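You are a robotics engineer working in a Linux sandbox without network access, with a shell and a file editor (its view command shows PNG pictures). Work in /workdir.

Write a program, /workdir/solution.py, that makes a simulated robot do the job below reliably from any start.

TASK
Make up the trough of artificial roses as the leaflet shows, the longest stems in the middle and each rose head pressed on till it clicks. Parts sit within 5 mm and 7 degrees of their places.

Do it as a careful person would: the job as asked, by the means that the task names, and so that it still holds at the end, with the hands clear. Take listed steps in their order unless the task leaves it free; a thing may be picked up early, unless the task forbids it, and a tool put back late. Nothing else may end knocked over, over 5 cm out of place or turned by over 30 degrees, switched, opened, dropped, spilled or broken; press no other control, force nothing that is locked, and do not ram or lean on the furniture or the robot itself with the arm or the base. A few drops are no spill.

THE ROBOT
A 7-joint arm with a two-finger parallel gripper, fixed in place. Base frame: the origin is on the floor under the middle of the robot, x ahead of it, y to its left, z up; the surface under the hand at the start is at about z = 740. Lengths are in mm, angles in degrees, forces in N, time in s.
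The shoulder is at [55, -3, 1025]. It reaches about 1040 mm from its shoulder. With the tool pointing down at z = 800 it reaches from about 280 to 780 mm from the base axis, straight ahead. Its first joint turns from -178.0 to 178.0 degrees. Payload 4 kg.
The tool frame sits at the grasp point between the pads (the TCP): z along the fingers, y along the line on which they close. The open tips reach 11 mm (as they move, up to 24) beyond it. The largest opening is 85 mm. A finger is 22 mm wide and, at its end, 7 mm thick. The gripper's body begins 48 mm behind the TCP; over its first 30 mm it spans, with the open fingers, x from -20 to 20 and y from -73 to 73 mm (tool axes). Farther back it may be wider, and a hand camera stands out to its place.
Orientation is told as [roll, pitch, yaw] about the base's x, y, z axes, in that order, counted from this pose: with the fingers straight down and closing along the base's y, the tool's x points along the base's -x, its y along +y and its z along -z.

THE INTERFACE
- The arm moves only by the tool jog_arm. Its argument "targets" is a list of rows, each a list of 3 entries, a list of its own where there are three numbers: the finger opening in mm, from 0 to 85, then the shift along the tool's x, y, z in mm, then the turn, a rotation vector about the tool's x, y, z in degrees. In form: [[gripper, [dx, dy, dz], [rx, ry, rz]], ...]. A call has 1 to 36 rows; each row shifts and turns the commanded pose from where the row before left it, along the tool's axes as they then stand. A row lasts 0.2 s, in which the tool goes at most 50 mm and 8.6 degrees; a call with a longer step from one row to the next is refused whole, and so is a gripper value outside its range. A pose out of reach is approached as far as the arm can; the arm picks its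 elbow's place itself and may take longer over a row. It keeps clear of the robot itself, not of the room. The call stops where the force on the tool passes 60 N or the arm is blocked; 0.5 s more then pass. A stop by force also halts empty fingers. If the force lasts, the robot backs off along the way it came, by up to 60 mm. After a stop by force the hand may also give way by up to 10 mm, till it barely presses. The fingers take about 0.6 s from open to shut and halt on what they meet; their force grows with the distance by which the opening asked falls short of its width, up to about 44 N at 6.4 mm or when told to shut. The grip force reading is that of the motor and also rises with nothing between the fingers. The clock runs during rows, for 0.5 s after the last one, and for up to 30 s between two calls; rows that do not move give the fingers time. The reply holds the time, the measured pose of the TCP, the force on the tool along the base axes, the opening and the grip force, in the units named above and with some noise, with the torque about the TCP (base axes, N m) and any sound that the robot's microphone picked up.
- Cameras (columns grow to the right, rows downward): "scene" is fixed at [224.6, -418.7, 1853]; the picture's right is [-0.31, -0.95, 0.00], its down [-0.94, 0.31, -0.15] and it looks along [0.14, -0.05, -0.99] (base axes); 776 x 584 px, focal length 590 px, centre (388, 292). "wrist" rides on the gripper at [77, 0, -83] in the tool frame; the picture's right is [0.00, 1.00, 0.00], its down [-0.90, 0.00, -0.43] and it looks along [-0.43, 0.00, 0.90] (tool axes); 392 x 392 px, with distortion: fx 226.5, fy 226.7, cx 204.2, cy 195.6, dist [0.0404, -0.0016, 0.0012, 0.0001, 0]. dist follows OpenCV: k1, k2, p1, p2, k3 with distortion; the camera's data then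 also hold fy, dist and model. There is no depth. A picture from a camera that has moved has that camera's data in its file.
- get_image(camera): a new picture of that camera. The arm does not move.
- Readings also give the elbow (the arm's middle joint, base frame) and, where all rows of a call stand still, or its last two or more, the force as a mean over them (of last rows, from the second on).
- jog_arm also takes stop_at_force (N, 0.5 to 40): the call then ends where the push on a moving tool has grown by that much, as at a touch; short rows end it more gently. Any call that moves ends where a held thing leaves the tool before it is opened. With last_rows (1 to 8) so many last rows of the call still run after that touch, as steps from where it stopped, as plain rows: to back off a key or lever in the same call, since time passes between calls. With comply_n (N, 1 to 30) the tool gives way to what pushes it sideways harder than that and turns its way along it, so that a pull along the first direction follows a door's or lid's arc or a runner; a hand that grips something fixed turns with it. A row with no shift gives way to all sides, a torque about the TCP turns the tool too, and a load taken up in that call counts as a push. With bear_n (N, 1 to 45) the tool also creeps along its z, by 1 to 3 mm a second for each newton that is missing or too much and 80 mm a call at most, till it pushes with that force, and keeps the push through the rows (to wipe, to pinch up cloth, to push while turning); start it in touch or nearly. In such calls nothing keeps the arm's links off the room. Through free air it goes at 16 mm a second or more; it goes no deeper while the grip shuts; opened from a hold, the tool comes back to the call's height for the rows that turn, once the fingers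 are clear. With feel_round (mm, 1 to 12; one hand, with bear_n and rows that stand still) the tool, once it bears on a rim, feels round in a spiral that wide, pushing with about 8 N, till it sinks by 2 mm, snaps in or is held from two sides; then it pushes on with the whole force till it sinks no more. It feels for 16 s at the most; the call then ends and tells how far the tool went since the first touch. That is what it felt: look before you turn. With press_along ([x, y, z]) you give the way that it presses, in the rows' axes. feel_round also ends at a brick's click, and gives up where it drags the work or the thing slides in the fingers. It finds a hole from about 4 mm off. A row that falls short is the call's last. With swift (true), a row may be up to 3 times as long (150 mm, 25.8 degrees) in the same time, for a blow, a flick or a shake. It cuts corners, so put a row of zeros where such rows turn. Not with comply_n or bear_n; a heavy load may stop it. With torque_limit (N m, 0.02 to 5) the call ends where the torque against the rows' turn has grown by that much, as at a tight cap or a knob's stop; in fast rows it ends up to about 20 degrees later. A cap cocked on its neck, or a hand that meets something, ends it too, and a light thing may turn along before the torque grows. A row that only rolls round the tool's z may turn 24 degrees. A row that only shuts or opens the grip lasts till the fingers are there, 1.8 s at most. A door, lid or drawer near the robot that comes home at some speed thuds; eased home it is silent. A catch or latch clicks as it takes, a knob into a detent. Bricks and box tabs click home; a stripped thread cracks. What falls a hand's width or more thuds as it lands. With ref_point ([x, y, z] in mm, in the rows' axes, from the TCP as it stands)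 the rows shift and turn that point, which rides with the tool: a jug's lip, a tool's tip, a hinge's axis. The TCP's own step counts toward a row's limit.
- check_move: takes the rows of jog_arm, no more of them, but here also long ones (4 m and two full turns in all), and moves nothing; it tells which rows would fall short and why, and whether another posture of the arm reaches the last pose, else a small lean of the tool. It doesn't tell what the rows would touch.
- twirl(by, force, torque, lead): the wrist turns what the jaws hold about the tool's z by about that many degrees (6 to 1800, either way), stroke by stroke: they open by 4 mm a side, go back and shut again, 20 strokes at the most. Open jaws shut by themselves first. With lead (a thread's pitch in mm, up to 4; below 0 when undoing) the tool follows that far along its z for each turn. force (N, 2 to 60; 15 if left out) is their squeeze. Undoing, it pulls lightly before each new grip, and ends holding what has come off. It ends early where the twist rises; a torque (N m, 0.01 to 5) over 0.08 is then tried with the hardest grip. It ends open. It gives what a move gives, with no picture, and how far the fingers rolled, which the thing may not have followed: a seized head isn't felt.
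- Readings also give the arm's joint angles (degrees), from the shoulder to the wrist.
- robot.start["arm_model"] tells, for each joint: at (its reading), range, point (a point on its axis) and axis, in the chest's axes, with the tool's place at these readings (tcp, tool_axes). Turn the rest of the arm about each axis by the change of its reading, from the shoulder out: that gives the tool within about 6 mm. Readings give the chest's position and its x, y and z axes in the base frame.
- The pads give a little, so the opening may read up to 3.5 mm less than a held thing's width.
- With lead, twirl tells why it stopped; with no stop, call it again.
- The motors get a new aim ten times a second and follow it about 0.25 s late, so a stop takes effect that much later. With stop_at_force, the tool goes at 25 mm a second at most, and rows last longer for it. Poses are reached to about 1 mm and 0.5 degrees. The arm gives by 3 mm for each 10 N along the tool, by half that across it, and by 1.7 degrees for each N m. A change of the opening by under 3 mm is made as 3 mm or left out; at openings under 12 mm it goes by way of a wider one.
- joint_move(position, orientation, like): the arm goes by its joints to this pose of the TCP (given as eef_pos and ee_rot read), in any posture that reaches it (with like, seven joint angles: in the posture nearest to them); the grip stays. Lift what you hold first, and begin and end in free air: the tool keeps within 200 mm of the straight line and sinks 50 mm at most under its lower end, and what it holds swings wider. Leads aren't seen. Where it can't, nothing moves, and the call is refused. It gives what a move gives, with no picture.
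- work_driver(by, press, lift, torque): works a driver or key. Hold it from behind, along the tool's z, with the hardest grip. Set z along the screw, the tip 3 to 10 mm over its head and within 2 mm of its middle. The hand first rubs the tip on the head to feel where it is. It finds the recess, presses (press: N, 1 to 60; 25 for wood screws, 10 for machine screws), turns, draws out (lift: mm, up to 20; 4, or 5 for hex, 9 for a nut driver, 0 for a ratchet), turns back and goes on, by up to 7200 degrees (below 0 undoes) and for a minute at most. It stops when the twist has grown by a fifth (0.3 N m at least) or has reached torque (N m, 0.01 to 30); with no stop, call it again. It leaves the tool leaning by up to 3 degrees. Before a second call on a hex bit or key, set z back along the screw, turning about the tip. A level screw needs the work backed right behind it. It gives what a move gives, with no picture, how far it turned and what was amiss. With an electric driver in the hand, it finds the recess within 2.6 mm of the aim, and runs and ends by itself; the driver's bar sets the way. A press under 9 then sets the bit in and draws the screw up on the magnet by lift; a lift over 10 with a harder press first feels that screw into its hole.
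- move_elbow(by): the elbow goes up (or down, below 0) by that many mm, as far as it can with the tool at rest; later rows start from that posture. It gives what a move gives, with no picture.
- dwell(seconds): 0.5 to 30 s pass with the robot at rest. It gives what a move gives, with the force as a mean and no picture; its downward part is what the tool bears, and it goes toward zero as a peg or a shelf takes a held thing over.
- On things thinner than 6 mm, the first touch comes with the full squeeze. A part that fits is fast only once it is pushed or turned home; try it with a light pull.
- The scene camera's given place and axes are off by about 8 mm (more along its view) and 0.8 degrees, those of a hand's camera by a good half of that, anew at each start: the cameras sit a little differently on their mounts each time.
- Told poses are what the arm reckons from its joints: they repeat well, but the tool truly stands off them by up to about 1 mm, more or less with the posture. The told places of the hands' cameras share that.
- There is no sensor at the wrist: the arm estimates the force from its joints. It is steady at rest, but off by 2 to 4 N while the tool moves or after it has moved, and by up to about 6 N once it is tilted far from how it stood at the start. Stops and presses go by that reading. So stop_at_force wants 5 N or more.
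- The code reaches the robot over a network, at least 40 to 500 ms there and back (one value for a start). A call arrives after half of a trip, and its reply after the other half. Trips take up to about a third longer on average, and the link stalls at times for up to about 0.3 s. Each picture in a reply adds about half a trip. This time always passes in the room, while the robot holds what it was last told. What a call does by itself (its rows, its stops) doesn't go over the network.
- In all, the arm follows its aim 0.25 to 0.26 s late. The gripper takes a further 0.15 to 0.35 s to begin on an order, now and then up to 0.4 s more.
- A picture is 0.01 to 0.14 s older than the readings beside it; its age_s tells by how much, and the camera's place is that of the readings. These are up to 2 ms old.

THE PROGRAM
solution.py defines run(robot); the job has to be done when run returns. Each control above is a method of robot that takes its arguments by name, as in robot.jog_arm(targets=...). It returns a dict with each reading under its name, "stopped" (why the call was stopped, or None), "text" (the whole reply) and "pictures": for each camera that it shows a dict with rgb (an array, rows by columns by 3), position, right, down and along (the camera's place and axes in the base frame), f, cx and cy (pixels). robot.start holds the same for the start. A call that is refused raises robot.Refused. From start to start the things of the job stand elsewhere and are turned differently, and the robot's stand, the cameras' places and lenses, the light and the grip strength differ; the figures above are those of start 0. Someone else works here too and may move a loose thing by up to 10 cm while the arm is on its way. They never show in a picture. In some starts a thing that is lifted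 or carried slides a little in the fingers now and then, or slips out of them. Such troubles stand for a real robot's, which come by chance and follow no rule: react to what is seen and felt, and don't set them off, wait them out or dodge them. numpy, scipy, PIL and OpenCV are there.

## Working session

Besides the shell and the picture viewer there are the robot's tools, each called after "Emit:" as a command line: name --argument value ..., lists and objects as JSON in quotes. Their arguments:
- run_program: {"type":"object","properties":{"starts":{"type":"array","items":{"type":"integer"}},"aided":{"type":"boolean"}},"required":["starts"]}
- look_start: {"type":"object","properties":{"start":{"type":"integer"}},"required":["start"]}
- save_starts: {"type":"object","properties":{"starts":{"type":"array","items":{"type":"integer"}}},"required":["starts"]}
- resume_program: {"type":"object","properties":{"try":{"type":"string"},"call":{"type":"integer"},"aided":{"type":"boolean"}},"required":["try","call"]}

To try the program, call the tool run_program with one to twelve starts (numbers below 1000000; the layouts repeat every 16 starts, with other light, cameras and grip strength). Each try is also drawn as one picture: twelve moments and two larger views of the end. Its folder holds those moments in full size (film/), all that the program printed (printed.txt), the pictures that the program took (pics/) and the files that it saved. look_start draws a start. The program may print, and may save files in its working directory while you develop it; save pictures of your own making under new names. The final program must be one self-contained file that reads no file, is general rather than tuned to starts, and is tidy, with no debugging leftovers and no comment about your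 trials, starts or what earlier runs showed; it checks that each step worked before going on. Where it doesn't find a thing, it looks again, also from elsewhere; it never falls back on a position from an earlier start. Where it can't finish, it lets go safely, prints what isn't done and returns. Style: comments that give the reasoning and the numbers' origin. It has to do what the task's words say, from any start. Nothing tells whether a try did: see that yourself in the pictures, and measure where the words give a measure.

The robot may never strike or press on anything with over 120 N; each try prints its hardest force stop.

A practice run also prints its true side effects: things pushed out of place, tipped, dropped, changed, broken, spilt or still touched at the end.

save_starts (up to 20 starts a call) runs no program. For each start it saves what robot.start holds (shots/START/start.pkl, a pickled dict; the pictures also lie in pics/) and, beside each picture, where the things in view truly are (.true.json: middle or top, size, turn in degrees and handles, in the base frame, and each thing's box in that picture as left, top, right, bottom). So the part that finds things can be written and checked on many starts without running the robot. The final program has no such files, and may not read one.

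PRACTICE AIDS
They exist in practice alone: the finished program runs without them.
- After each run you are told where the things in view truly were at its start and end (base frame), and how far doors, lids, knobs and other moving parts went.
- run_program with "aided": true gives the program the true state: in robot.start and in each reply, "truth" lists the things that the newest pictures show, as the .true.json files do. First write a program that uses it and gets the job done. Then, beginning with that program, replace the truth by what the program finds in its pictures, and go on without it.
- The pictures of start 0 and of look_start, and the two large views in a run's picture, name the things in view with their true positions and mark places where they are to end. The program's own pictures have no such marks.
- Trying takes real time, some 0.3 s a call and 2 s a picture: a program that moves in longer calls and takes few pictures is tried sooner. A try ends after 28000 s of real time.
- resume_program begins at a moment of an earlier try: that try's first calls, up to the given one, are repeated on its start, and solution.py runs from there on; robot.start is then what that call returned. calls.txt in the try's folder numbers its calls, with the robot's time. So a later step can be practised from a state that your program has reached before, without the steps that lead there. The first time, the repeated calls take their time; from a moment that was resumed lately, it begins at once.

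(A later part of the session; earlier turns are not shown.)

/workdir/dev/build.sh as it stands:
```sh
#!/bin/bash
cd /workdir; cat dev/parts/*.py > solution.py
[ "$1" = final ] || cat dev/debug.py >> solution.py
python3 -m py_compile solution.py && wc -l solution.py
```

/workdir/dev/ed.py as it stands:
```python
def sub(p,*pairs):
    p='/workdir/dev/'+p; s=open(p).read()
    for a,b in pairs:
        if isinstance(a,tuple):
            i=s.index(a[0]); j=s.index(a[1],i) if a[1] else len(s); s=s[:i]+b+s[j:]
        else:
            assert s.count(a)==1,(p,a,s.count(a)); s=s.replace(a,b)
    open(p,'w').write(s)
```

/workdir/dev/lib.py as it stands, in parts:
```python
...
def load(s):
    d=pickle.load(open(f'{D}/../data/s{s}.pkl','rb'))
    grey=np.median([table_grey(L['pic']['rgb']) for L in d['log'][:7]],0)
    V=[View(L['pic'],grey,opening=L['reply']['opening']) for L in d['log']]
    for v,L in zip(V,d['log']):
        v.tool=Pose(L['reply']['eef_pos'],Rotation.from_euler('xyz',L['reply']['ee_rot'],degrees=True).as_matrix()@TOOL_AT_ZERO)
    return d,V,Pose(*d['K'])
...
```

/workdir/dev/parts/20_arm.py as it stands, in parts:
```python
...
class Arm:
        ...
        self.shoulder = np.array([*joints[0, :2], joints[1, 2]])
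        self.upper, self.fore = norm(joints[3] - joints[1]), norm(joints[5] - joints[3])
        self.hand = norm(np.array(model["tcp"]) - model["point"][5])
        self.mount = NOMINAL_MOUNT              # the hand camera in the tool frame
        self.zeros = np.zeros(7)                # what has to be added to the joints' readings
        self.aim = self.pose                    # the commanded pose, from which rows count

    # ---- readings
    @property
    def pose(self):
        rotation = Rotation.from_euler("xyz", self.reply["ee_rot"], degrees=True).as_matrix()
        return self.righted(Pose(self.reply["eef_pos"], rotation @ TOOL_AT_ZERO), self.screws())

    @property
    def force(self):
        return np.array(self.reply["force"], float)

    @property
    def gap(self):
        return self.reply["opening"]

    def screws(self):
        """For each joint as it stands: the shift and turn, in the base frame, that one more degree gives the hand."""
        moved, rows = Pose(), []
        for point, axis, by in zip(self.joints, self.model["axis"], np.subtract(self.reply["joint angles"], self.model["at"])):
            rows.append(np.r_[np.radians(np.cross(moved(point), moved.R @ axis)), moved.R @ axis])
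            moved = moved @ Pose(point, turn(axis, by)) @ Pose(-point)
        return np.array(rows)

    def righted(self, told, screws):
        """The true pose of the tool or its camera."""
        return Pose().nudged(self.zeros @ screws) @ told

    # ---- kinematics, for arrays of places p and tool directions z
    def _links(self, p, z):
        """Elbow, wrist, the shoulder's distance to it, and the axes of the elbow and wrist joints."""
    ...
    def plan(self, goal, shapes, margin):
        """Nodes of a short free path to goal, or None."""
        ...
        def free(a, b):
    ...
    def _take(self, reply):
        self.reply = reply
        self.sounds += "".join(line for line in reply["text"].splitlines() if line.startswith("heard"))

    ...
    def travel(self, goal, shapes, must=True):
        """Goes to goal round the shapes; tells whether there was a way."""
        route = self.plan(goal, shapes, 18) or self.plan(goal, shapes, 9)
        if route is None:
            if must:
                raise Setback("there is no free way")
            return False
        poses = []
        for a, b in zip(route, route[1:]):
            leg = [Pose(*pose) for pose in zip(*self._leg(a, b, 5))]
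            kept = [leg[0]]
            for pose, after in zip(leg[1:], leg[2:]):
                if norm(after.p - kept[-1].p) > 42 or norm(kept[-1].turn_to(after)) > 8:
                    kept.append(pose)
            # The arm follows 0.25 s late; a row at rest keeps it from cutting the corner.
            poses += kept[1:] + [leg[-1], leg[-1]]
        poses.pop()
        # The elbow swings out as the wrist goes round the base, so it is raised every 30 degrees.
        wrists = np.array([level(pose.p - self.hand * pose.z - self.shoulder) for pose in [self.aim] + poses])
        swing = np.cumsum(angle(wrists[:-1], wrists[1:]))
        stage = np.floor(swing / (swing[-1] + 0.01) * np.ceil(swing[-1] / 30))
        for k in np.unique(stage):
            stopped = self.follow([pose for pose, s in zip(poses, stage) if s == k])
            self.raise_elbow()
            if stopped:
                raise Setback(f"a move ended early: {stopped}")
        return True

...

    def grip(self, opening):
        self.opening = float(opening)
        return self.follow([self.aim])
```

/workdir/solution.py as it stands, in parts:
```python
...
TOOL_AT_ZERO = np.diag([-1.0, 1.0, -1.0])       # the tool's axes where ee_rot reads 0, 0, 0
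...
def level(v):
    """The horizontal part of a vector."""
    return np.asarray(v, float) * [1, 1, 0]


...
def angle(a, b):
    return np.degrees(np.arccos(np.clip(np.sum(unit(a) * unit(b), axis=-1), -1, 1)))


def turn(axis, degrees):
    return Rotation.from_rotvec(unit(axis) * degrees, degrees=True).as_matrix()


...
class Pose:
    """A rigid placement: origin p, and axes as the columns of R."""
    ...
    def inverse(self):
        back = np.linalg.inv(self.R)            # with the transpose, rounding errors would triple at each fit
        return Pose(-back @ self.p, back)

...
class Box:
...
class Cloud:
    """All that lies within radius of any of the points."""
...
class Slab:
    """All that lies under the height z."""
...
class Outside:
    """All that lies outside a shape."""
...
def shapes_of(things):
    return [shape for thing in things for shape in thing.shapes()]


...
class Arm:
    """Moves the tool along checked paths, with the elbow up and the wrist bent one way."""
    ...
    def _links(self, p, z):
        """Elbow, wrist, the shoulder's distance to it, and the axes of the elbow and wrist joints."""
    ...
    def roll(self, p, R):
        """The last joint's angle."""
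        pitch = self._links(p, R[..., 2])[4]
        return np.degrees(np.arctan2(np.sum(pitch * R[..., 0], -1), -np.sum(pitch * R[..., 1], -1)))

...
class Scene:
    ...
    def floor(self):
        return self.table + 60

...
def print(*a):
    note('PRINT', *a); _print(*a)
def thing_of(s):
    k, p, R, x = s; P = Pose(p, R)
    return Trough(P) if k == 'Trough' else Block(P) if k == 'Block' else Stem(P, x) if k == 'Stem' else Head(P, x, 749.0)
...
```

```bash
cd /workdir; cat > dev/bend.py <<'E'
import pickle,numpy as np,glob,os,sys,types
sys.path.insert(0,'/workdir')
import solution as S
rows=[]
for d in sorted(glob.glob('runs/03[01]_*')):
    L=pickle.load(open(d+'/log.pkl','rb'))
    arm=S.Arm(types.SimpleNamespace(start=L['start']))
    T=L['track']; last=None
    for i,t in enumerate(T):
        r=t[3]
        if not r.get('joint angles'): continue
        arm.reply=r; P=arm.pose
        el,wr,reach,h,p=arm._links(P.p,P.z)
        bend=S.angle(wr-el,P.z)
        kind='look' if i+1<len(T) and T[i+1][1]=='get_image' and r['opening']>80 else 'held' if r['opening']<70 else 'other'
        rows.append((d[5:],t[0],kind,bend,*r['joint angles'],S.angle(P.z,-S.UP),arm.roll(P.p,P.R)))
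print(arm.hand,arm.upper,arm.fore)
pickle.dump(rows,open('/tmp/bend.pkl','wb'))
A=np.array([r[3:] for r in rows]); K=np.array([r[2] for r in rows])
for kind in('look','held','other'):
    print(kind)
    for lo,hi in((0,27),(27,32),(32,37),(37,42),(42,50),(50,60),(60,200)):
        m=(K==kind)&(A[:,0]>=lo)&(A[:,0]<hi)&np.array(['121' not in r[0] or r[1]<506 for r in rows])
        if m.any(): print('  ',lo,hi,m.sum(),'j6 min %.0f'%A[m,6].min(),'n<0',(A[m,6]<0).sum(),'n<15',(A[m,6]<15).sum(),'|j3|max %.0f'%np.abs(A[m,3]).max())
E
python3 dev/bend.py; cat dev/parts/60_job.py
```

```text
309.50059773771034 420.7635559313567 314.39495861098027
look
   27 32 1 j6 min 26 n<0 0 n<15 0 |j3|max 7
   32 37 3 j6 min 39 n<0 0 n<15 0 |j3|max 14
   37 42 4 j6 min 36 n<0 0 n<15 0 |j3|max 18
   42 50 21 j6 min 37 n<0 0 n<15 0 |j3|max 25
   50 60 61 j6 min 50 n<0 0 n<15 0 |j3|max 36
   60 200 827 j6 min 56 n<0 0 n<15 0 |j3|max 93
held
   0 27 163 j6 min 14 n<0 0 n<15 1 |j3|max 73
   27 32 190 j6 min 13 n<0 0 n<15 3 |j3|max 41
   32 37 250 j6 min -12 n<0 1 n<15 1 |j3|max 66
   37 42 453 j6 min -17 n<0 16 n<15 20 |j3|max 87
   42 50 1005 j6 min -19 n<0 8 n<15 10 |j3|max 84
   50 60 1524 j6 min -26 n<0 21 n<15 28 |j3|max 84
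   60 200 5186 j6 min 7 n<0 0 n<15 2 |j3|max 96
other
   0 27 3 j6 min 25 n<0 0 n<15 0 |j3|max 12
   27 32 6 j6 min 27 n<0 0 n<15 0 |j3|max 25
   32 37 9 j6 min 31 n<0 0 n<15 0 |j3|max 28
   37 42 38 j6 min 34 n<0 0 n<15 0 |j3|max 37
   42 50 66 j6 min 31 n<0 0 n<15 0 |j3|max 50
   50 60 105 j6 min 49 n<0 0 n<15 0 |j3|max 52
   60 200 828 j6 min 48 n<0 0 n<15 0 |j3|max 94


# ---------------------------------------------------------------------------------------------
# Taking, carrying and letting go
# ---------------------------------------------------------------------------------------------
RISE = 50                                       # grips are reached from this far above
CLEAR = 45                                      # and left by going back this far along the fingers


def way_up(R):
    """The steepest direction that stays between the pads."""
    return unit(UP - R[..., 2:, 1] * R[..., 1])


def raised(poses, heights=(0, 5, 10)):
    """Where a thing may be let go over these poses, so that the fingers keep off what is under it."""
    return [pose.shifted(height * UP) for height in heights for pose in poses]


class Hand:
    def __init__(self, arm, eye, scene):
        self.arm, self.eye, self.scene = arm, eye, scene
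        self.held = None
        self.in_hand = None                     # the held thing's pose in the tool frame
        self.origin = self.gripped = None       # its pose and its in_hand as the fingers closed

    def _rate(self, tools, shapes, opening, width):
        """Costs of tool poses at which the fingers work between opening and width; inf if ruled out."""
        arm, p, R = self.arm, np.array([tool.p for tool in tools]), np.array([tool.R for tool in tools])
        up, back = way_up(R), -R[..., 2]
        ease = np.min([arm.ease(p + way, R) for way in (0, RISE * up, CLEAR * back)], axis=0)
        room = np.where(ease > -4, np.inf, -1)  # as a last resort, right up to the limit
        for way, gap in [(0, width)] + [(way, opening) for way in (0, 12 * up, 28 * up, RISE * up, CLEAR * back)]:
            left = room > 0.5
            if left.any():
                room[left] = np.minimum(room[left], arm.clearance((p + way)[left], R[left], shapes, gap))
        costs = 4 * (10 - room).clip(0) + 30 * (2.5 - room).clip(0) + 1.5 * (14 - ease).clip(0) + 60 * (-ease).clip(0)
        return np.where(room > 0.5, costs, np.inf)

    def choose_end(self, thing, in_hand, ends):
        """The best of the thing's possible end poses for this grip, or the first of equals: (cost, pose)."""
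        tools = [end @ in_hand.inverse() for end in ends]
        costs = self._rate(tools, self.scene.shapes(thing), thing.WIDTH + 10, thing.WIDTH)
        return costs.min(), ends[costs.argmin()]

    def choose_grip(self, thing, grips, ends, pose=None):
        """The best grip that also suits one of the end poses: (cost, grip, opening).

        With pose, the thing is thought to be there.
        """
        tools = [(pose or thing.pose) @ grip for grip, _ in grips]
        shapes, choices = self.scene.shapes(thing), []
        for narrow, opening in enumerate(thing.OPENINGS):
            costs = self._rate(tools, shapes, opening, thing.WIDTH)
            choices += [(cost + own + 12 * narrow, grip, opening) for cost, (grip, own) in zip(costs, grips)]
        best = (np.inf, None, OPEN)
        for cost, grip, opening in sorted(choices, key=lambda choice: choice[0])[:15 if pose else 100]:
            if cost >= best[0]:
                break
            cost += self.choose_end(thing, grip.inverse(), ends)[0]
            if cost < best[0]:
                best = (cost, grip, opening)
        return best

    def take(self, name, ends):
        """Picks up the handiest loose part of that name, gripped so that it can go to one of the ends.

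        A part that is awkward to grip is first laid down at a better place, and so is one that lies on it
        or leaves the fingers no room.
        """
        scene = self.scene
        for shifts_left in (3, 2, 1, 0):
            things = [thing for thing in scene.loose if thing.name == name]
            in_the_way = [thing for thing in things if scene.trough.under(thing.pose(thing.balls()[:, :3]))]
            rated = [(self.choose_grip(thing, thing.grips(), ends)[0], thing) for thing in in_the_way or things]
            cost, thing = min(rated, key=lambda pair: min(pair[0], 500) + 100 * len(scene.lying_on(pair[1])))
            if isinstance(thing, Head) and thing.pose.z[2] < -0.9:      # it is turned over toward its x
                thing.pose = min(spins(thing.pose.p, -UP), key=lambda pose: self.choose_grip(thing, thing.holds(), [pose], pose)[0])
            # What could be shifted, where to, and up to which cost that pays.
            plans = [(other, scene.resting_places(other), np.inf) for other in scene.lying_on(thing)]
            if cost == np.inf and isinstance(thing, Head):
                plans += [(other, scene.resting_places(other), 75) for other in scene.beside(thing, 25)[:2]]
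            if cost > 75:
                plans.append((thing, self._handy_places(thing, ends, cost - 25), cost - 30))
            if cost == np.inf:
                plans += [(other, scene.resting_places(other), np.inf) for other in scene.beside(thing, 60)[:2]]
            plans = [(part, places) for part, places, most in plans
                     if places and self.choose_grip(part, part.holds(), raised(places))[0] < most]
            if not (plans and shifts_left):
                break
            part, places = plans[0]
            self.pick(part, part.holds, raised(places))
            scene.loose.append(self.lay(places))
        return self.pick(thing, thing.grips, ends)

    def _handy_places(self, thing, ends, most):
        """Some free places from which taking the thing to the ends would cost less than most."""
        trial, rated = copy.copy(thing), []
        for trial.pose in self.scene.resting_places(thing):
            rated.append((self.choose_grip(thing, trial.grips(), ends, trial.pose)[0], trial.pose))
        return [place for cost, place in rated if cost < min(most, min(cost for cost, _ in rated) + 20)]

    def pick(self, thing, grips, ends):
        """Measures a loose part, takes it by the best that the function grips offers, and lifts it."""
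        arm, scene = self.arm, self.scene
        views = scene.locate(thing)
        _, grip, opening = self.choose_grip(thing, grips(), ends)
        if grip is None:
            raise Setback(f"the {thing.name} can't be reached")
        tool = thing.pose @ grip
        up = way_up(tool.R)
        arm.grip(opening)
        arm.travel(tool.shifted(RISE * up), scene.roomy())
        # The arm's error differs by a millimetre between postures, so this picture counts most.
        scene.measure(thing, views + 3 * [self.eye.snap()])
        tool = thing.pose @ grip
        arm.line(tool.shifted(RISE * up))
        if arm.line(tool, 5, stop_at_force=7):
            arm.line(tool.shifted(RISE * up))
            raise Setback(f"the hand met something on its way to the {thing.name}")
        arm.grip(0)
        if not self._fills(thing):
            arm.grip(opening)
            arm.line(tool.shifted(RISE * up))
            raise Setback(f"the fingers did not close on the {thing.name}")
        scene.loose.remove(thing)
        self.held, self.origin, self.gripped = thing, thing.pose, grip.inverse()
        thing.on_peg = False
        self._hold(self.gripped)
        if arm.line(tool.shifted(40 * up), 10):
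            raise Setback(f"the {thing.name} did not come up")
        return thing

    def _fills(self, thing):
        """Whether the opening fits the thing; the pads give 3.5, and a block held aslant reads wider."""
        return -4 < self.arm.gap - thing.WIDTH < 6

    def _hold(self, in_hand):
        balls = self.held.balls()
        self.in_hand, self.arm.load = in_hand, np.c_[in_hand(balls[:, :3]), balls[:, 3]]

    def sight(self, target, marks, end):
        """Two pictures of the target's marks from beside the pose end, which also gauge the held thing.

        With the hand turned as it will be there, the arm's own errors are the same, and drop out.
        """
        arm, scene, thing = self.arm, self.scene, self.held
        shapes, screens = scene.roomy(), scene.shapes(target)
        greens = shapes_of(t for t in scene.loose + scene.placed if isinstance(t, (Block, Stem)) and t is not target)
        greens += target.shapes()[1:]           # a stem's leaves
        ends = [end.shifted(reach * heading(a)) for reach in (55, 80) for a in range(0, 360, 30)]
        costs = []
        for pose in ends:
            thing.pose, tool = pose, pose @ self.in_hand.inverse()
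            view, p, R = self.eye.foresee(tool), tool.p[None], tool.R[None]
            unseen = ~view.shows(view.project(marks)) | hidden(marks, view.pose.p, screens + thing.shapes())
            # Green on green gives no edges: follow the lines of sight on beyond the points.
            past = [points + 12 * unit(points - view.pose.p) for points in (marks, thing.tips())]
            muddled = sum(hidden(points, 2 * points - view.pose.p, greens, 300).mean() for points in past)
            free = arm.ease(p, R)[0] > 1 and arm.clearance(p, R, shapes, load=arm.load)[0] > 10
            costs.append(3 * unseen.mean() + 3 * muddled + norm(pose.p - end.p) / 200 if free else np.inf)
        sides = [self.eye.foresee(pose @ self.in_hand.inverse()).pose.p - marks.mean(axis=0) for pose in ends]
        pairs = [(costs[i] + 1.1 * costs[j] - min(angle(level(sides[i]), level(sides[j])), 70) / 35, i, j)
                 for i, j in itertools.permutations(range(len(ends)), 2)]
        cost, *chosen = min(pairs)
        if cost == np.inf:
            raise Setback(f"there is no room beside the {target.name}")
        views = []
        for k in chosen:
            arm.travel(ends[k] @ self.in_hand.inverse(), shapes)
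            views.append(self.eye.snap())
            self.gauge(views[-1])
        return views

    def gauge(self, view, screens=()):
        """Measures how the thing sits now.

        A shift along the camera's line of sight does not show. So each measure starts from the
        grip, and expects what happens there: the thing slides the way it hangs, now or as it was
        lifted, and a block that has met something turns between the pads.
        """
        thing, tool, view = self.held, view.tool, copy.copy(view)
        thing.screens, view.screens = list(screens), []
        up = way_up(tool.R)
        hang = Pose(tool.p, axes(up, np.cross(tool.y, up)))
        across = 0.7 + 2.5 * norm(level(tool.R @ self.gripped.R @ self.origin.R[2]))
        best = (0.3, tool @ self.in_hand)
        for pivot, slide in itertools.product(thing.PIVOTS, (0, 8)):
            thing.pose = (tool.nudged((0, 0, 0, 0, pivot, 0)) @ self.gripped).shifted(-slide * up)
            agreed = fit(thing, [view], (12, 8, 5, 3, 3, 2), (across, 0.7, 4, 0.7, 0.4 * len(thing.PIVOTS), 0.7), hang)
            if agreed > best[0] + 0.05:
                best = (agreed, thing.pose)
            if agreed > 0.55:
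                break
        thing.pose = best[1]
        self._hold(tool.inverse() @ thing.pose)
        return best[0]

    def suppose(self, offset):
        """After a miss: takes the thing to sit that far off along the pads, where pictures tell least."""
        self._hold(self.in_hand.shifted(offset * unit(np.cross(EY, self.arm.aim.R[2]))))

    def lower(self, path, force=7):
        """Takes the held thing through the poses of a path until it bears; gives the height that is left."""
        arm, tools = self.arm, [pose @ self.in_hand.inverse() for pose in path]
        arm.travel(tools[0].shifted(8 * UP), self.scene.shapes())
        self.eye.snap()                         # for where the tool truly is, to half a millimetre
        arm.line(tools[0])
        rows = [row for a, b in zip(tools, tools[1:]) for row in a.steps_to(b, 3, 1.5) + [b, b]]
        arm.follow(rows, stop_at_force=force)
        if not self._fills(self.held):
            raise Setback(f"the {self.held.name} has slipped out")
        return (arm.pose.p - tools[-1].p)[2]

    def back_off(self, height):
        self.arm.line(self.arm.aim.shifted(height * UP), 10)

    def lay(self, places):
        """Sets the held thing down at the best of these poses."""
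        cost, end = self.choose_end(self.held, self.in_hand, raised(places))
        if cost == np.inf:
            raise Setback(f"there is no place for the {self.held.name}")
        self.lower([end.shifted(25 * UP), end])
        thing = self.release()
        thing.pose = min(places, key=lambda place: norm(place.p - end.p) + norm(place.turn_to(end)))
        thing.surface = self.scene.surface(end.p)
        return thing

    def put_back(self):
        """Sets down what is still held: where it came from, or else on a free place."""
        if self.held:
            self.arm.grip(0)
        for back in (True, False):
            if self.held and self._fills(self.held):
                with contextlib.suppress(Setback):
                    self.lay([self.origin] if back else self.scene.resting_places(self.held))
        self.held = self.arm.load = None
        self.arm.grip(OPEN)

    def release(self):
        """Opens and lifts the hand clear; gives the thing."""
        arm, thing = self.arm, self.held
        thing.pose, self.held, arm.load = arm.pose @ self.in_hand, None, None
        arm.grip(thing.WIDTH + 10)
        arm.follow([arm.aim])
        arm.line(arm.aim.shifted(-CLEAR * arm.aim.z), 10)
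        return thing


# ---------------------------------------------------------------------------------------------
# The job
# ---------------------------------------------------------------------------------------------
def spins(place, z=UP):
    """Poses at a place for a round thing, turned every way."""
    return [Pose(place, axes(z, heading(a))) for a in range(0, 360, 15)]


class Job:
    def __init__(self, robot):
        self.arm = Arm(robot)
        self.eye = Eye(robot, self.arm)
        self.scene = Scene(self.arm, self.eye)
        self.hand = Hand(self.arm, self.eye, self.scene)
        self.plumb = set()                      # the holes whose finished roses have been checked

    def seat_block(self, bay):
        scene, hand, trough = self.scene, self.hand, self.scene.trough

        def ends():
            return raised(scene.seats(bay), (10, 14, 18))    # the fingers have to stay over the rim

        block = hand.take(Block.name, ends())
        for _ in range(3):
            end = hand.choose_end(block, hand.in_hand, ends())[1]
            views = hand.sight(trough, trough.landmarks(bay), end.shifted(65 * UP))
            before = trough.pose
            scene.track_trough(bay, views)
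            end = trough.pose @ before.inverse() @ end
            # Sliding the trough takes 5 N. A block that catches turns in the fingers, which only a picture tells.
            hand.lower(trough.way_in(bay, end), force=14)
            hand.gauge(self.eye.snap(), trough.shapes())
            if trough.pose.local(block.corners() - 50 * block.pose.z)[:, 2].max() < -4:
                break
            hand.back_off(50)
        else:
            raise Setback("the block does not go into its bay")
        hand.release()
        block.pose, scene.blocks[bay] = max(scene.seats(bay), key=lambda seat: seat.x @ end.x), block
        scene.confirm(block)

    def plant_stem(self, hole):
        scene, hand, trough = self.scene, self.hand, self.scene.trough
        stem = hand.take(STEMS[hole], spins(scene.hole(hole)))
        for offset in (0, 4, -4, 8, -8):        # a hole catches the foot from 3.5 off
            end = hand.choose_end(stem, hand.in_hand, spins(scene.hole(hole)))[1]
            scene.track_trough(hole // 3, hand.sight(trough, trough.landmarks(hole // 3), end.shifted(60 * UP)))
            hand.suppose(offset)
            end = Pose(scene.hole(hole), axes(UP, end.x))
            if hand.lower([end.shifted(40 * UP), end]) < 15:
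                break
            hand.back_off(30)
        else:
            raise Setback("the stem does not go into its hole")
        hand.release()
        stem.pose, scene.stems[hole] = end, stem
        try:
            scene.measure_lean(hole)
        except Setback:
            scene.forget(stem)
            raise

    def press_head(self, hole):
        arm, scene, hand, stem = self.arm, self.scene, self.hand, self.scene.stems[hole]
        head = hand.take(HEADS[hole], spins(stem.top - Head.SOCKET * UP))
        for offset in (0, 3, -3, 5, -5):
            end = hand.choose_end(head, hand.in_hand, spins(stem.top - Head.SOCKET * UP))[1]
            marks = stem.pose([6 * heading(a) + (stem.length - z) * UP for a in range(0, 360, 90) for z in (4, 20)])
            scene.measure_lean(hole, hand.sight(stem, marks, end.shifted(32 * UP)))
            hand.suppose(offset)
            end = Pose(stem.top - Head.SOCKET * stem.pose.z, axes(stem.pose.z, end.x))
            arm.sounds = ""
            if 3 < hand.lower([end.shifted(16 * end.z), end.shifted(-4 * end.z)]) < 9:
                break
            hand.back_off(20)
        else:
            raise Setback("the head does not go onto its stem")
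        # A stem has 2 degrees of play in its hole. It is set plumb, so that the push runs along it.
        stem.pose = Pose(scene.hole(hole), axes(UP, stem.pose.x))
        end = Pose(stem.top - Head.SOCKET * UP, axes(UP, end.x))
        tool = end @ hand.in_hand.inverse()

        def push(height):
            arm.line(Pose(level(tool.p) + height * UP, tool.R), 1)

        # The arm yields, so each step adds some 3 N. The click takes about 20 N, and from 45 N the
        # head would slide in the fingers. It is 2 mm from home at the touch.
        touch = arm.pose.p[2]
        for depth in np.arange(7, 45, 2.5):
            push(touch - depth)
            if "snap" in arm.sounds or arm.force[2] > 36 or arm.pose.p[2] < touch - 6:
                break
        push(arm.pose.p[2] + 0.3)
        if "snap" not in arm.sounds:
            raise Setback("the head does not click")
        hand.release()
        head.pose, scene.heads[hole] = end, head
        scene.confirm(head)

    def set_plumb(self, hole):
        """A jolt may have swung a rose by up to 6 mm. Then the fingers close round it, without gripping."""
        arm, scene, hand, stem, head = self.arm, self.scene, self.hand, self.scene.stems[hole], self.scene.heads[hole]
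        for tries_left in (2, 1, 0):
            scene.measure_lean(hole)
            head.pose = stem.pose.nudged((0, 0, stem.length - Head.SOCKET, 0, 0, 0))
            plumb = Pose(scene.hole(hole) + (stem.length - Head.SOCKET) * UP)
            astray = level(head.pose((0, 0, 22)) - plumb.p)
            if norm(astray) < (3.3 if tries_left else 5):
                self.plumb.add(hole)
                return
            grips = [(grip, cost + 2 * min(angle(grip.y, astray), angle(grip.y, -astray))) for grip, cost in head.holds()]
            _, grip, opening = hand.choose_grip(head, grips, [plumb], plumb)
            if grip is None or not tries_left:
                continue
            tool = plumb @ grip
            arm.grip(opening)
            arm.travel(tool.shifted(RISE * way_up(tool.R)), scene.roomy())
            self.eye.snap()
            if not arm.line(tool, 5, stop_at_force=7):
                arm.grip(head.WIDTH + 3)
                arm.follow([arm.aim] * 4)
                arm.grip(opening)
            arm.line(tool.shifted(-CLEAR * tool.z), 10)
        raise Setback(f"the {head.name} stands {norm(astray):.1f} mm out of plumb")

    def steps(self):
        """What is left to do, in the leaflet's order: the steps, their places and what they are about."""
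        scene, holes = self.scene, (0, 5, 1, 4, 2, 3)
        return ([(self.seat_block, bay, Block.name) for bay in (0, 1) if bay not in scene.blocks]
                + [(self.plant_stem, hole, STEMS[hole]) for hole in holes if hole not in scene.stems]
                + [(self.press_head, hole, HEADS[hole]) for hole in holes if hole not in scene.heads]
                + [(self.set_plumb, hole, f"the check of rose {hole + 1}") for hole in range(6) if hole not in self.plumb])

    def work(self):
        """Gives up after six setbacks in a row that no further part in its place has made good."""
        scene, setbacks, fewest = self.scene, 0, len(self.steps())
        while self.steps() and setbacks < 6:
            try:
                if not scene.known:
                    scene.survey()
                step, place, _ = self.steps()[0]
                step(place)
                if len(self.steps()) < fewest:
                    setbacks, fewest = 0, len(self.steps())
            except Setback as setback:
                print(f"Setback: {setback}.")
                setbacks, scene.known = setbacks + 1, False
                self.hand.put_back()
        with contextlib.suppress(Setback):
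            scene.withdraw()
        left = [name for _, _, name in self.steps()]
        print(f"Not done: {', '.join(left)}." if left else "The trough is made up.")


def run(robot):
    Job(robot).work()
```

```bash
cd /workdir; cp -r dev/parts dev/parts_031; python3 - <<'E'
import sys; sys.path.insert(0,'/workdir/dev')
from ed import sub
sub('parts/20_arm.py',
(('    def screws(self):','    def righted(self'),'''    @property
    def awry(self):
        """Whether the joints stand otherwise than the reach model has them: bent the other way, wound up or at a stop."""
        angles = np.array(self.reply["joint angles"])
        return (min(angles[1], angles[5]) < 0 or abs(angles[6] - self.roll(self.aim.p, self.aim.R)) > 90
                or np.any(np.abs(angles) > np.max(self.model["range"], axis=1) - 1))

    def chain(self, angles):
        """How the base and each link have moved, at these joint angles, from where the model has them."""
        moves = [Pose()]
        for point, axis, by in zip(self.joints, self.model["axis"], np.subtract(angles, self.model["at"])):
            moves.append(moves[-1] @ Pose(point, turn(axis, by)) @ Pose(-point))
        return moves

    def screws(self):
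        """For each joint as it stands: the shift and turn, in the base frame, that one more degree gives the hand."""
        return np.array([np.r_[np.radians(np.cross(moved(point), moved.R @ axis)), moved.R @ axis]
                         for moved, point, axis in zip(self.chain(self.reply["joint angles"]), self.joints, self.model["axis"])])

'''),
('''        route = self.plan(goal, shapes, 18) or''','''        if self.awry and self.load is None:
            self.unwind(shapes)
        route = self.plan(goal, shapes, 18) or'''),
(('        # The elbow swings out as the wrist','        for k in np.unique(stage)'),'''        # The elbow swings out as the wrist goes round the base or the tool leans, so it is raised every 25 degrees.
        ways = np.array([[level(pose.p - self.hand * pose.z - self.shoulder), pose.z] for pose in [self.aim] + poses])
        swing = np.cumsum(angle(ways[:-1], ways[1:]).max(axis=1))
        stage = np.floor(swing / (swing[-1] + 0.01) * np.ceil(swing[-1] / 25))
'''),
('''    def grip(self, opening):''','''    def unwind(self, shapes):
        """Goes by the joints to the usual posture, the hand high and pointing down, if a way there is free."""
        now, out = np.array(self.reply["joint angles"]), self.aim.p - self.shoulder
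        tool = self.chain(now)[-1].inverse() @ self.pose
        for swing, roll in itertools.product((0, 25, -25), (np.clip(now[6], -120, 120), 0)):
            way = np.linspace(now, (np.degrees(np.arctan2(out[1], out[0])) + swing, 15, 0, 75, 0, 90, roll), 37)
            poses = [self.chain(angles)[-1] @ tool for angles in way]
            gaps = self.gaps(np.array([pose.p for pose in poses]), np.array([pose.R for pose in poses]), shapes)
            if np.all(gaps >= np.minimum(gaps[0] - 3, 25)):
                # In six short moves, so that the arm keeps to the way that was checked.
                with contextlib.suppress(self.robot.Refused):
                    for angles, pose in zip(way[6::6], poses[6::6]):
                        turned = Rotation.from_matrix(pose.R @ TOOL_AT_ZERO.T).as_euler("xyz", degrees=True)
                        self._take(self.robot.joint_move(position=pose.p.tolist(), orientation=turned.tolist(), like=angles.tolist()))
                        if self.reply["stopped"]:
                            break
                self.aim = self.pose
                return

    def grip(self, opening):'''))
E
cat dev/ed.py; dev/build.sh; cat > dev/utest.py <<'E'
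import pickle,numpy as np,glob,sys,types
sys.path.insert(0,'/workdir'); sys.path.insert(0,'/workdir/dev')
import solution as S
class R:
    class Refused(Exception): pass
    def __init__(s,start): s.start=start; s.n=[]
    def joint_move(s,position,orientation,like):
        s.n.append(np.round(position).astype(int).tolist()); return dict(eef_pos=position,ee_rot=orientation,text='',stopped=None,**{'joint angles':like})
for d in sorted(glob.glob('runs/03[01]_*')):
    L=pickle.load(open(d+'/log.pkl','rb'))
    r=R(L['start']); arm=S.Arm(r)
    if arm.awry:
        arm.unwind([S.Slab(arm.aim.p[2]-40)]); print(d,'start',r.n)
    n=0
    for t in L['track']:
        if not t[3].get('joint angles'): continue
        arm.reply=t[3]; arm.aim=arm.pose
        if arm.awry and L['saves']:
            n+=1
            if n>2 and not ('121' in d and t[0]%8==0): continue
            Sv=L['saves'][max([k for k in L['saves'] if k<=t[0]] or [min(L['saves'])])]
            tr=S.thing_of(Sv['trough'][0]); things=[tr]+[S.thing_of(x) for x in Sv['loose']]+[S.thing_of(v) for dd in Sv['placed'] for v in dd.values()]
            shapes=[S.Slab(800),S.Cloud(Sv['clutter'],4),S.Cloud(Sv['berth'],20),S.Outside(S.Box(tr.pose,(1400,1540,4000)))]+S.shapes_of(things)
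            r.n=[]; arm.opening=t[3]['opening']; arm.unwind(shapes)
            print(d[5:],t[0],np.round(t[3]['joint angles']).astype(int).tolist(),r.n[2::3])
E
python3 dev/utest.py
```

```text
def sub(p,*pairs):
    p='/workdir/dev/'+p; s=open(p).read()
    for a,b in pairs:
        if isinstance(a,tuple):
            i=s.index(a[0]); j=s.index(a[1],i) if a[1] else len(s); s=s[:i]+b+s[j:]
        else:
            assert s.count(a)==1,(p,a,s.count(a)); s=s.replace(a,b)
    open(p,'w').write(s)
2475 solution.py
030_start100 484 [13, 79, 84, 130, 56, -26, 18] []
030_start100 485 [4, 58, 60, 130, -28, -16, 110] []
030_start101 489 [-12, 56, 64, 122, 52, -4, 43] [[104, -531, 922], [158, -412, 1122]]
030_start101 490 [-17, 51, 55, 122, -67, -7, 164] []
030_start102 496 [-18, 60, 66, 115, 55, -14, 82] [[105, -582, 935], [172, -408, 1122]]
030_start102 497 [-26, 51, 50, 115, -20, -8, 163] []
030_start103 409 [-8, 72, 75, 122, 57, -12, 8] [[-52, -537, 896], [-39, -411, 1122]]
030_start103 410 [-16, 57, 55, 122, -60, -14, 132] []
031_start105 379 [-11, 63, 66, 115, 67, -7, 3] [[-4, -574, 938], [4, -420, 1121]]
031_start105 380 [-15, 58, 58, 115, -38, -4, 111] []
031_start112 264 [-122, 64, -84, 128, -58, -19, 31] [[429, -395, 937], [191, -403, 1121]]
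031_start112 265 [-113, 42, -57, 128, 56, -16, -91] [[315, -464, 921], [348, -309, 1122]]
031_start114 217 [-88, 53, -74, 125, -67, -10, 81] []
031_start114 218 [-84, 44, -62, 125, 45, -5, -35] [[501, -245, 914], [463, -129, 1122]]
031_start118 364 [-144, 75, -75, 120, -47, -18, -32] [[168, -538, 888], [-26, -415, 1122]]
031_start118 365 [-130, 52, -44, 120, 58, -22, -150] []
runs/031_start120 start [[422, -98, 1140], [390, -95, 1208], [382, -70, 1236], [403, -46, 1224], [441, -44, 1180], [477, -67, 1122]]
031_start121 504 [-23, 62, 64, 112, 51, -11, 26] [[-57, -572, 930], [-42, -410, 1122]]
031_start121 505 [-37, 48, 37, 111, -61, -16, 149] []
031_start121 512 [-143, 77, -67, 78, -174, -43, 128] []
031_start121 520 [-80, 67, -60, 19, -150, -96, 73] []
031_start121 536 [-97, 60, -61, 53, -154, -79, 71] []
031_start121 544 [-146, 70, -67, 83, -154, -42, 40] [[107, -778, 1114], [31, -423, 1122]]
031_start121 552 [-111, 30, -49, 65, -158, -94, 159] [[187, -759, 1413], [98, -422, 1122]]
031_start121 560 [-110, 56, -107, 64, -117, -117, 175] [[433, -715, 1355], [156, -413, 1122]]
031_start121 568 [-109, 55, -107, 64, -117, -118, 176] [[435, -715, 1358], [157, -412, 1121]]
031_start121 576 [-109, 56, -107, 64, -117, -117, 176] [[437, -713, 1357], [159, -412, 1122]]
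```

```bash
cd /workdir; grep -n "def unwind" -A20 dev/parts/20_arm.py | head -5; sed -i 's/np.minimum(gaps\[0\] - 3, 25)/np.minimum(gaps[0] - 3, 35)/' dev/parts/20_arm.py; dev/build.sh; python3 dev/utest.py | grep -E "start12[01]" | cut -c1-150; ls dev/trial.py 2>/dev/null
```

```text
290:    def unwind(self, shapes):
291-        """Goes by the joints to the usual posture, the hand high and pointing down, if a way there is free."""
292-        now, out = np.array(self.reply["joint angles"]), self.aim.p - self.shoulder
293-        tool = self.chain(now)[-1].inverse() @ self.pose
294-        for swing, roll in itertools.product((0, 25, -25), (np.clip(now[6], -120, 120), 0)):
2475 solution.py
runs/031_start120 start [[422, -98, 1140], [390, -95, 1208], [382, -70, 1236], [403, -46, 1224], [441, -44, 1180], [477, -67, 1122]]
031_start121 504 [-23, 62, 64, 112, 51, -11, 26] []
031_start121 505 [-37, 48, 37, 111, -61, -16, 149] []
031_start121 512 [-143, 77, -67, 78, -174, -43, 128] []
031_start121 520 [-80, 67, -60, 19, -150, -96, 73] []
031_start121 536 [-97, 60, -61, 53, -154, -79, 71] []
031_start121 544 [-146, 70, -67, 83, -154, -42, 40] [[107, -778, 1114], [31, -423, 1122]]
031_start121 552 [-111, 30, -49, 65, -158, -94, 159] [[187, -759, 1413], [98, -422, 1122]]
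031_start121 560 [-110, 56, -107, 64, -117, -117, 175] [[433, -715, 1355], [156, -413, 1122]]
031_start121 568 [-109, 55, -107, 64, -117, -118, 176] [[435, -715, 1358], [157, -412, 1121]]
031_start121 576 [-109, 56, -107, 64, -117, -117, 176] [[437, -713, 1357], [159, -412, 1122]]
```

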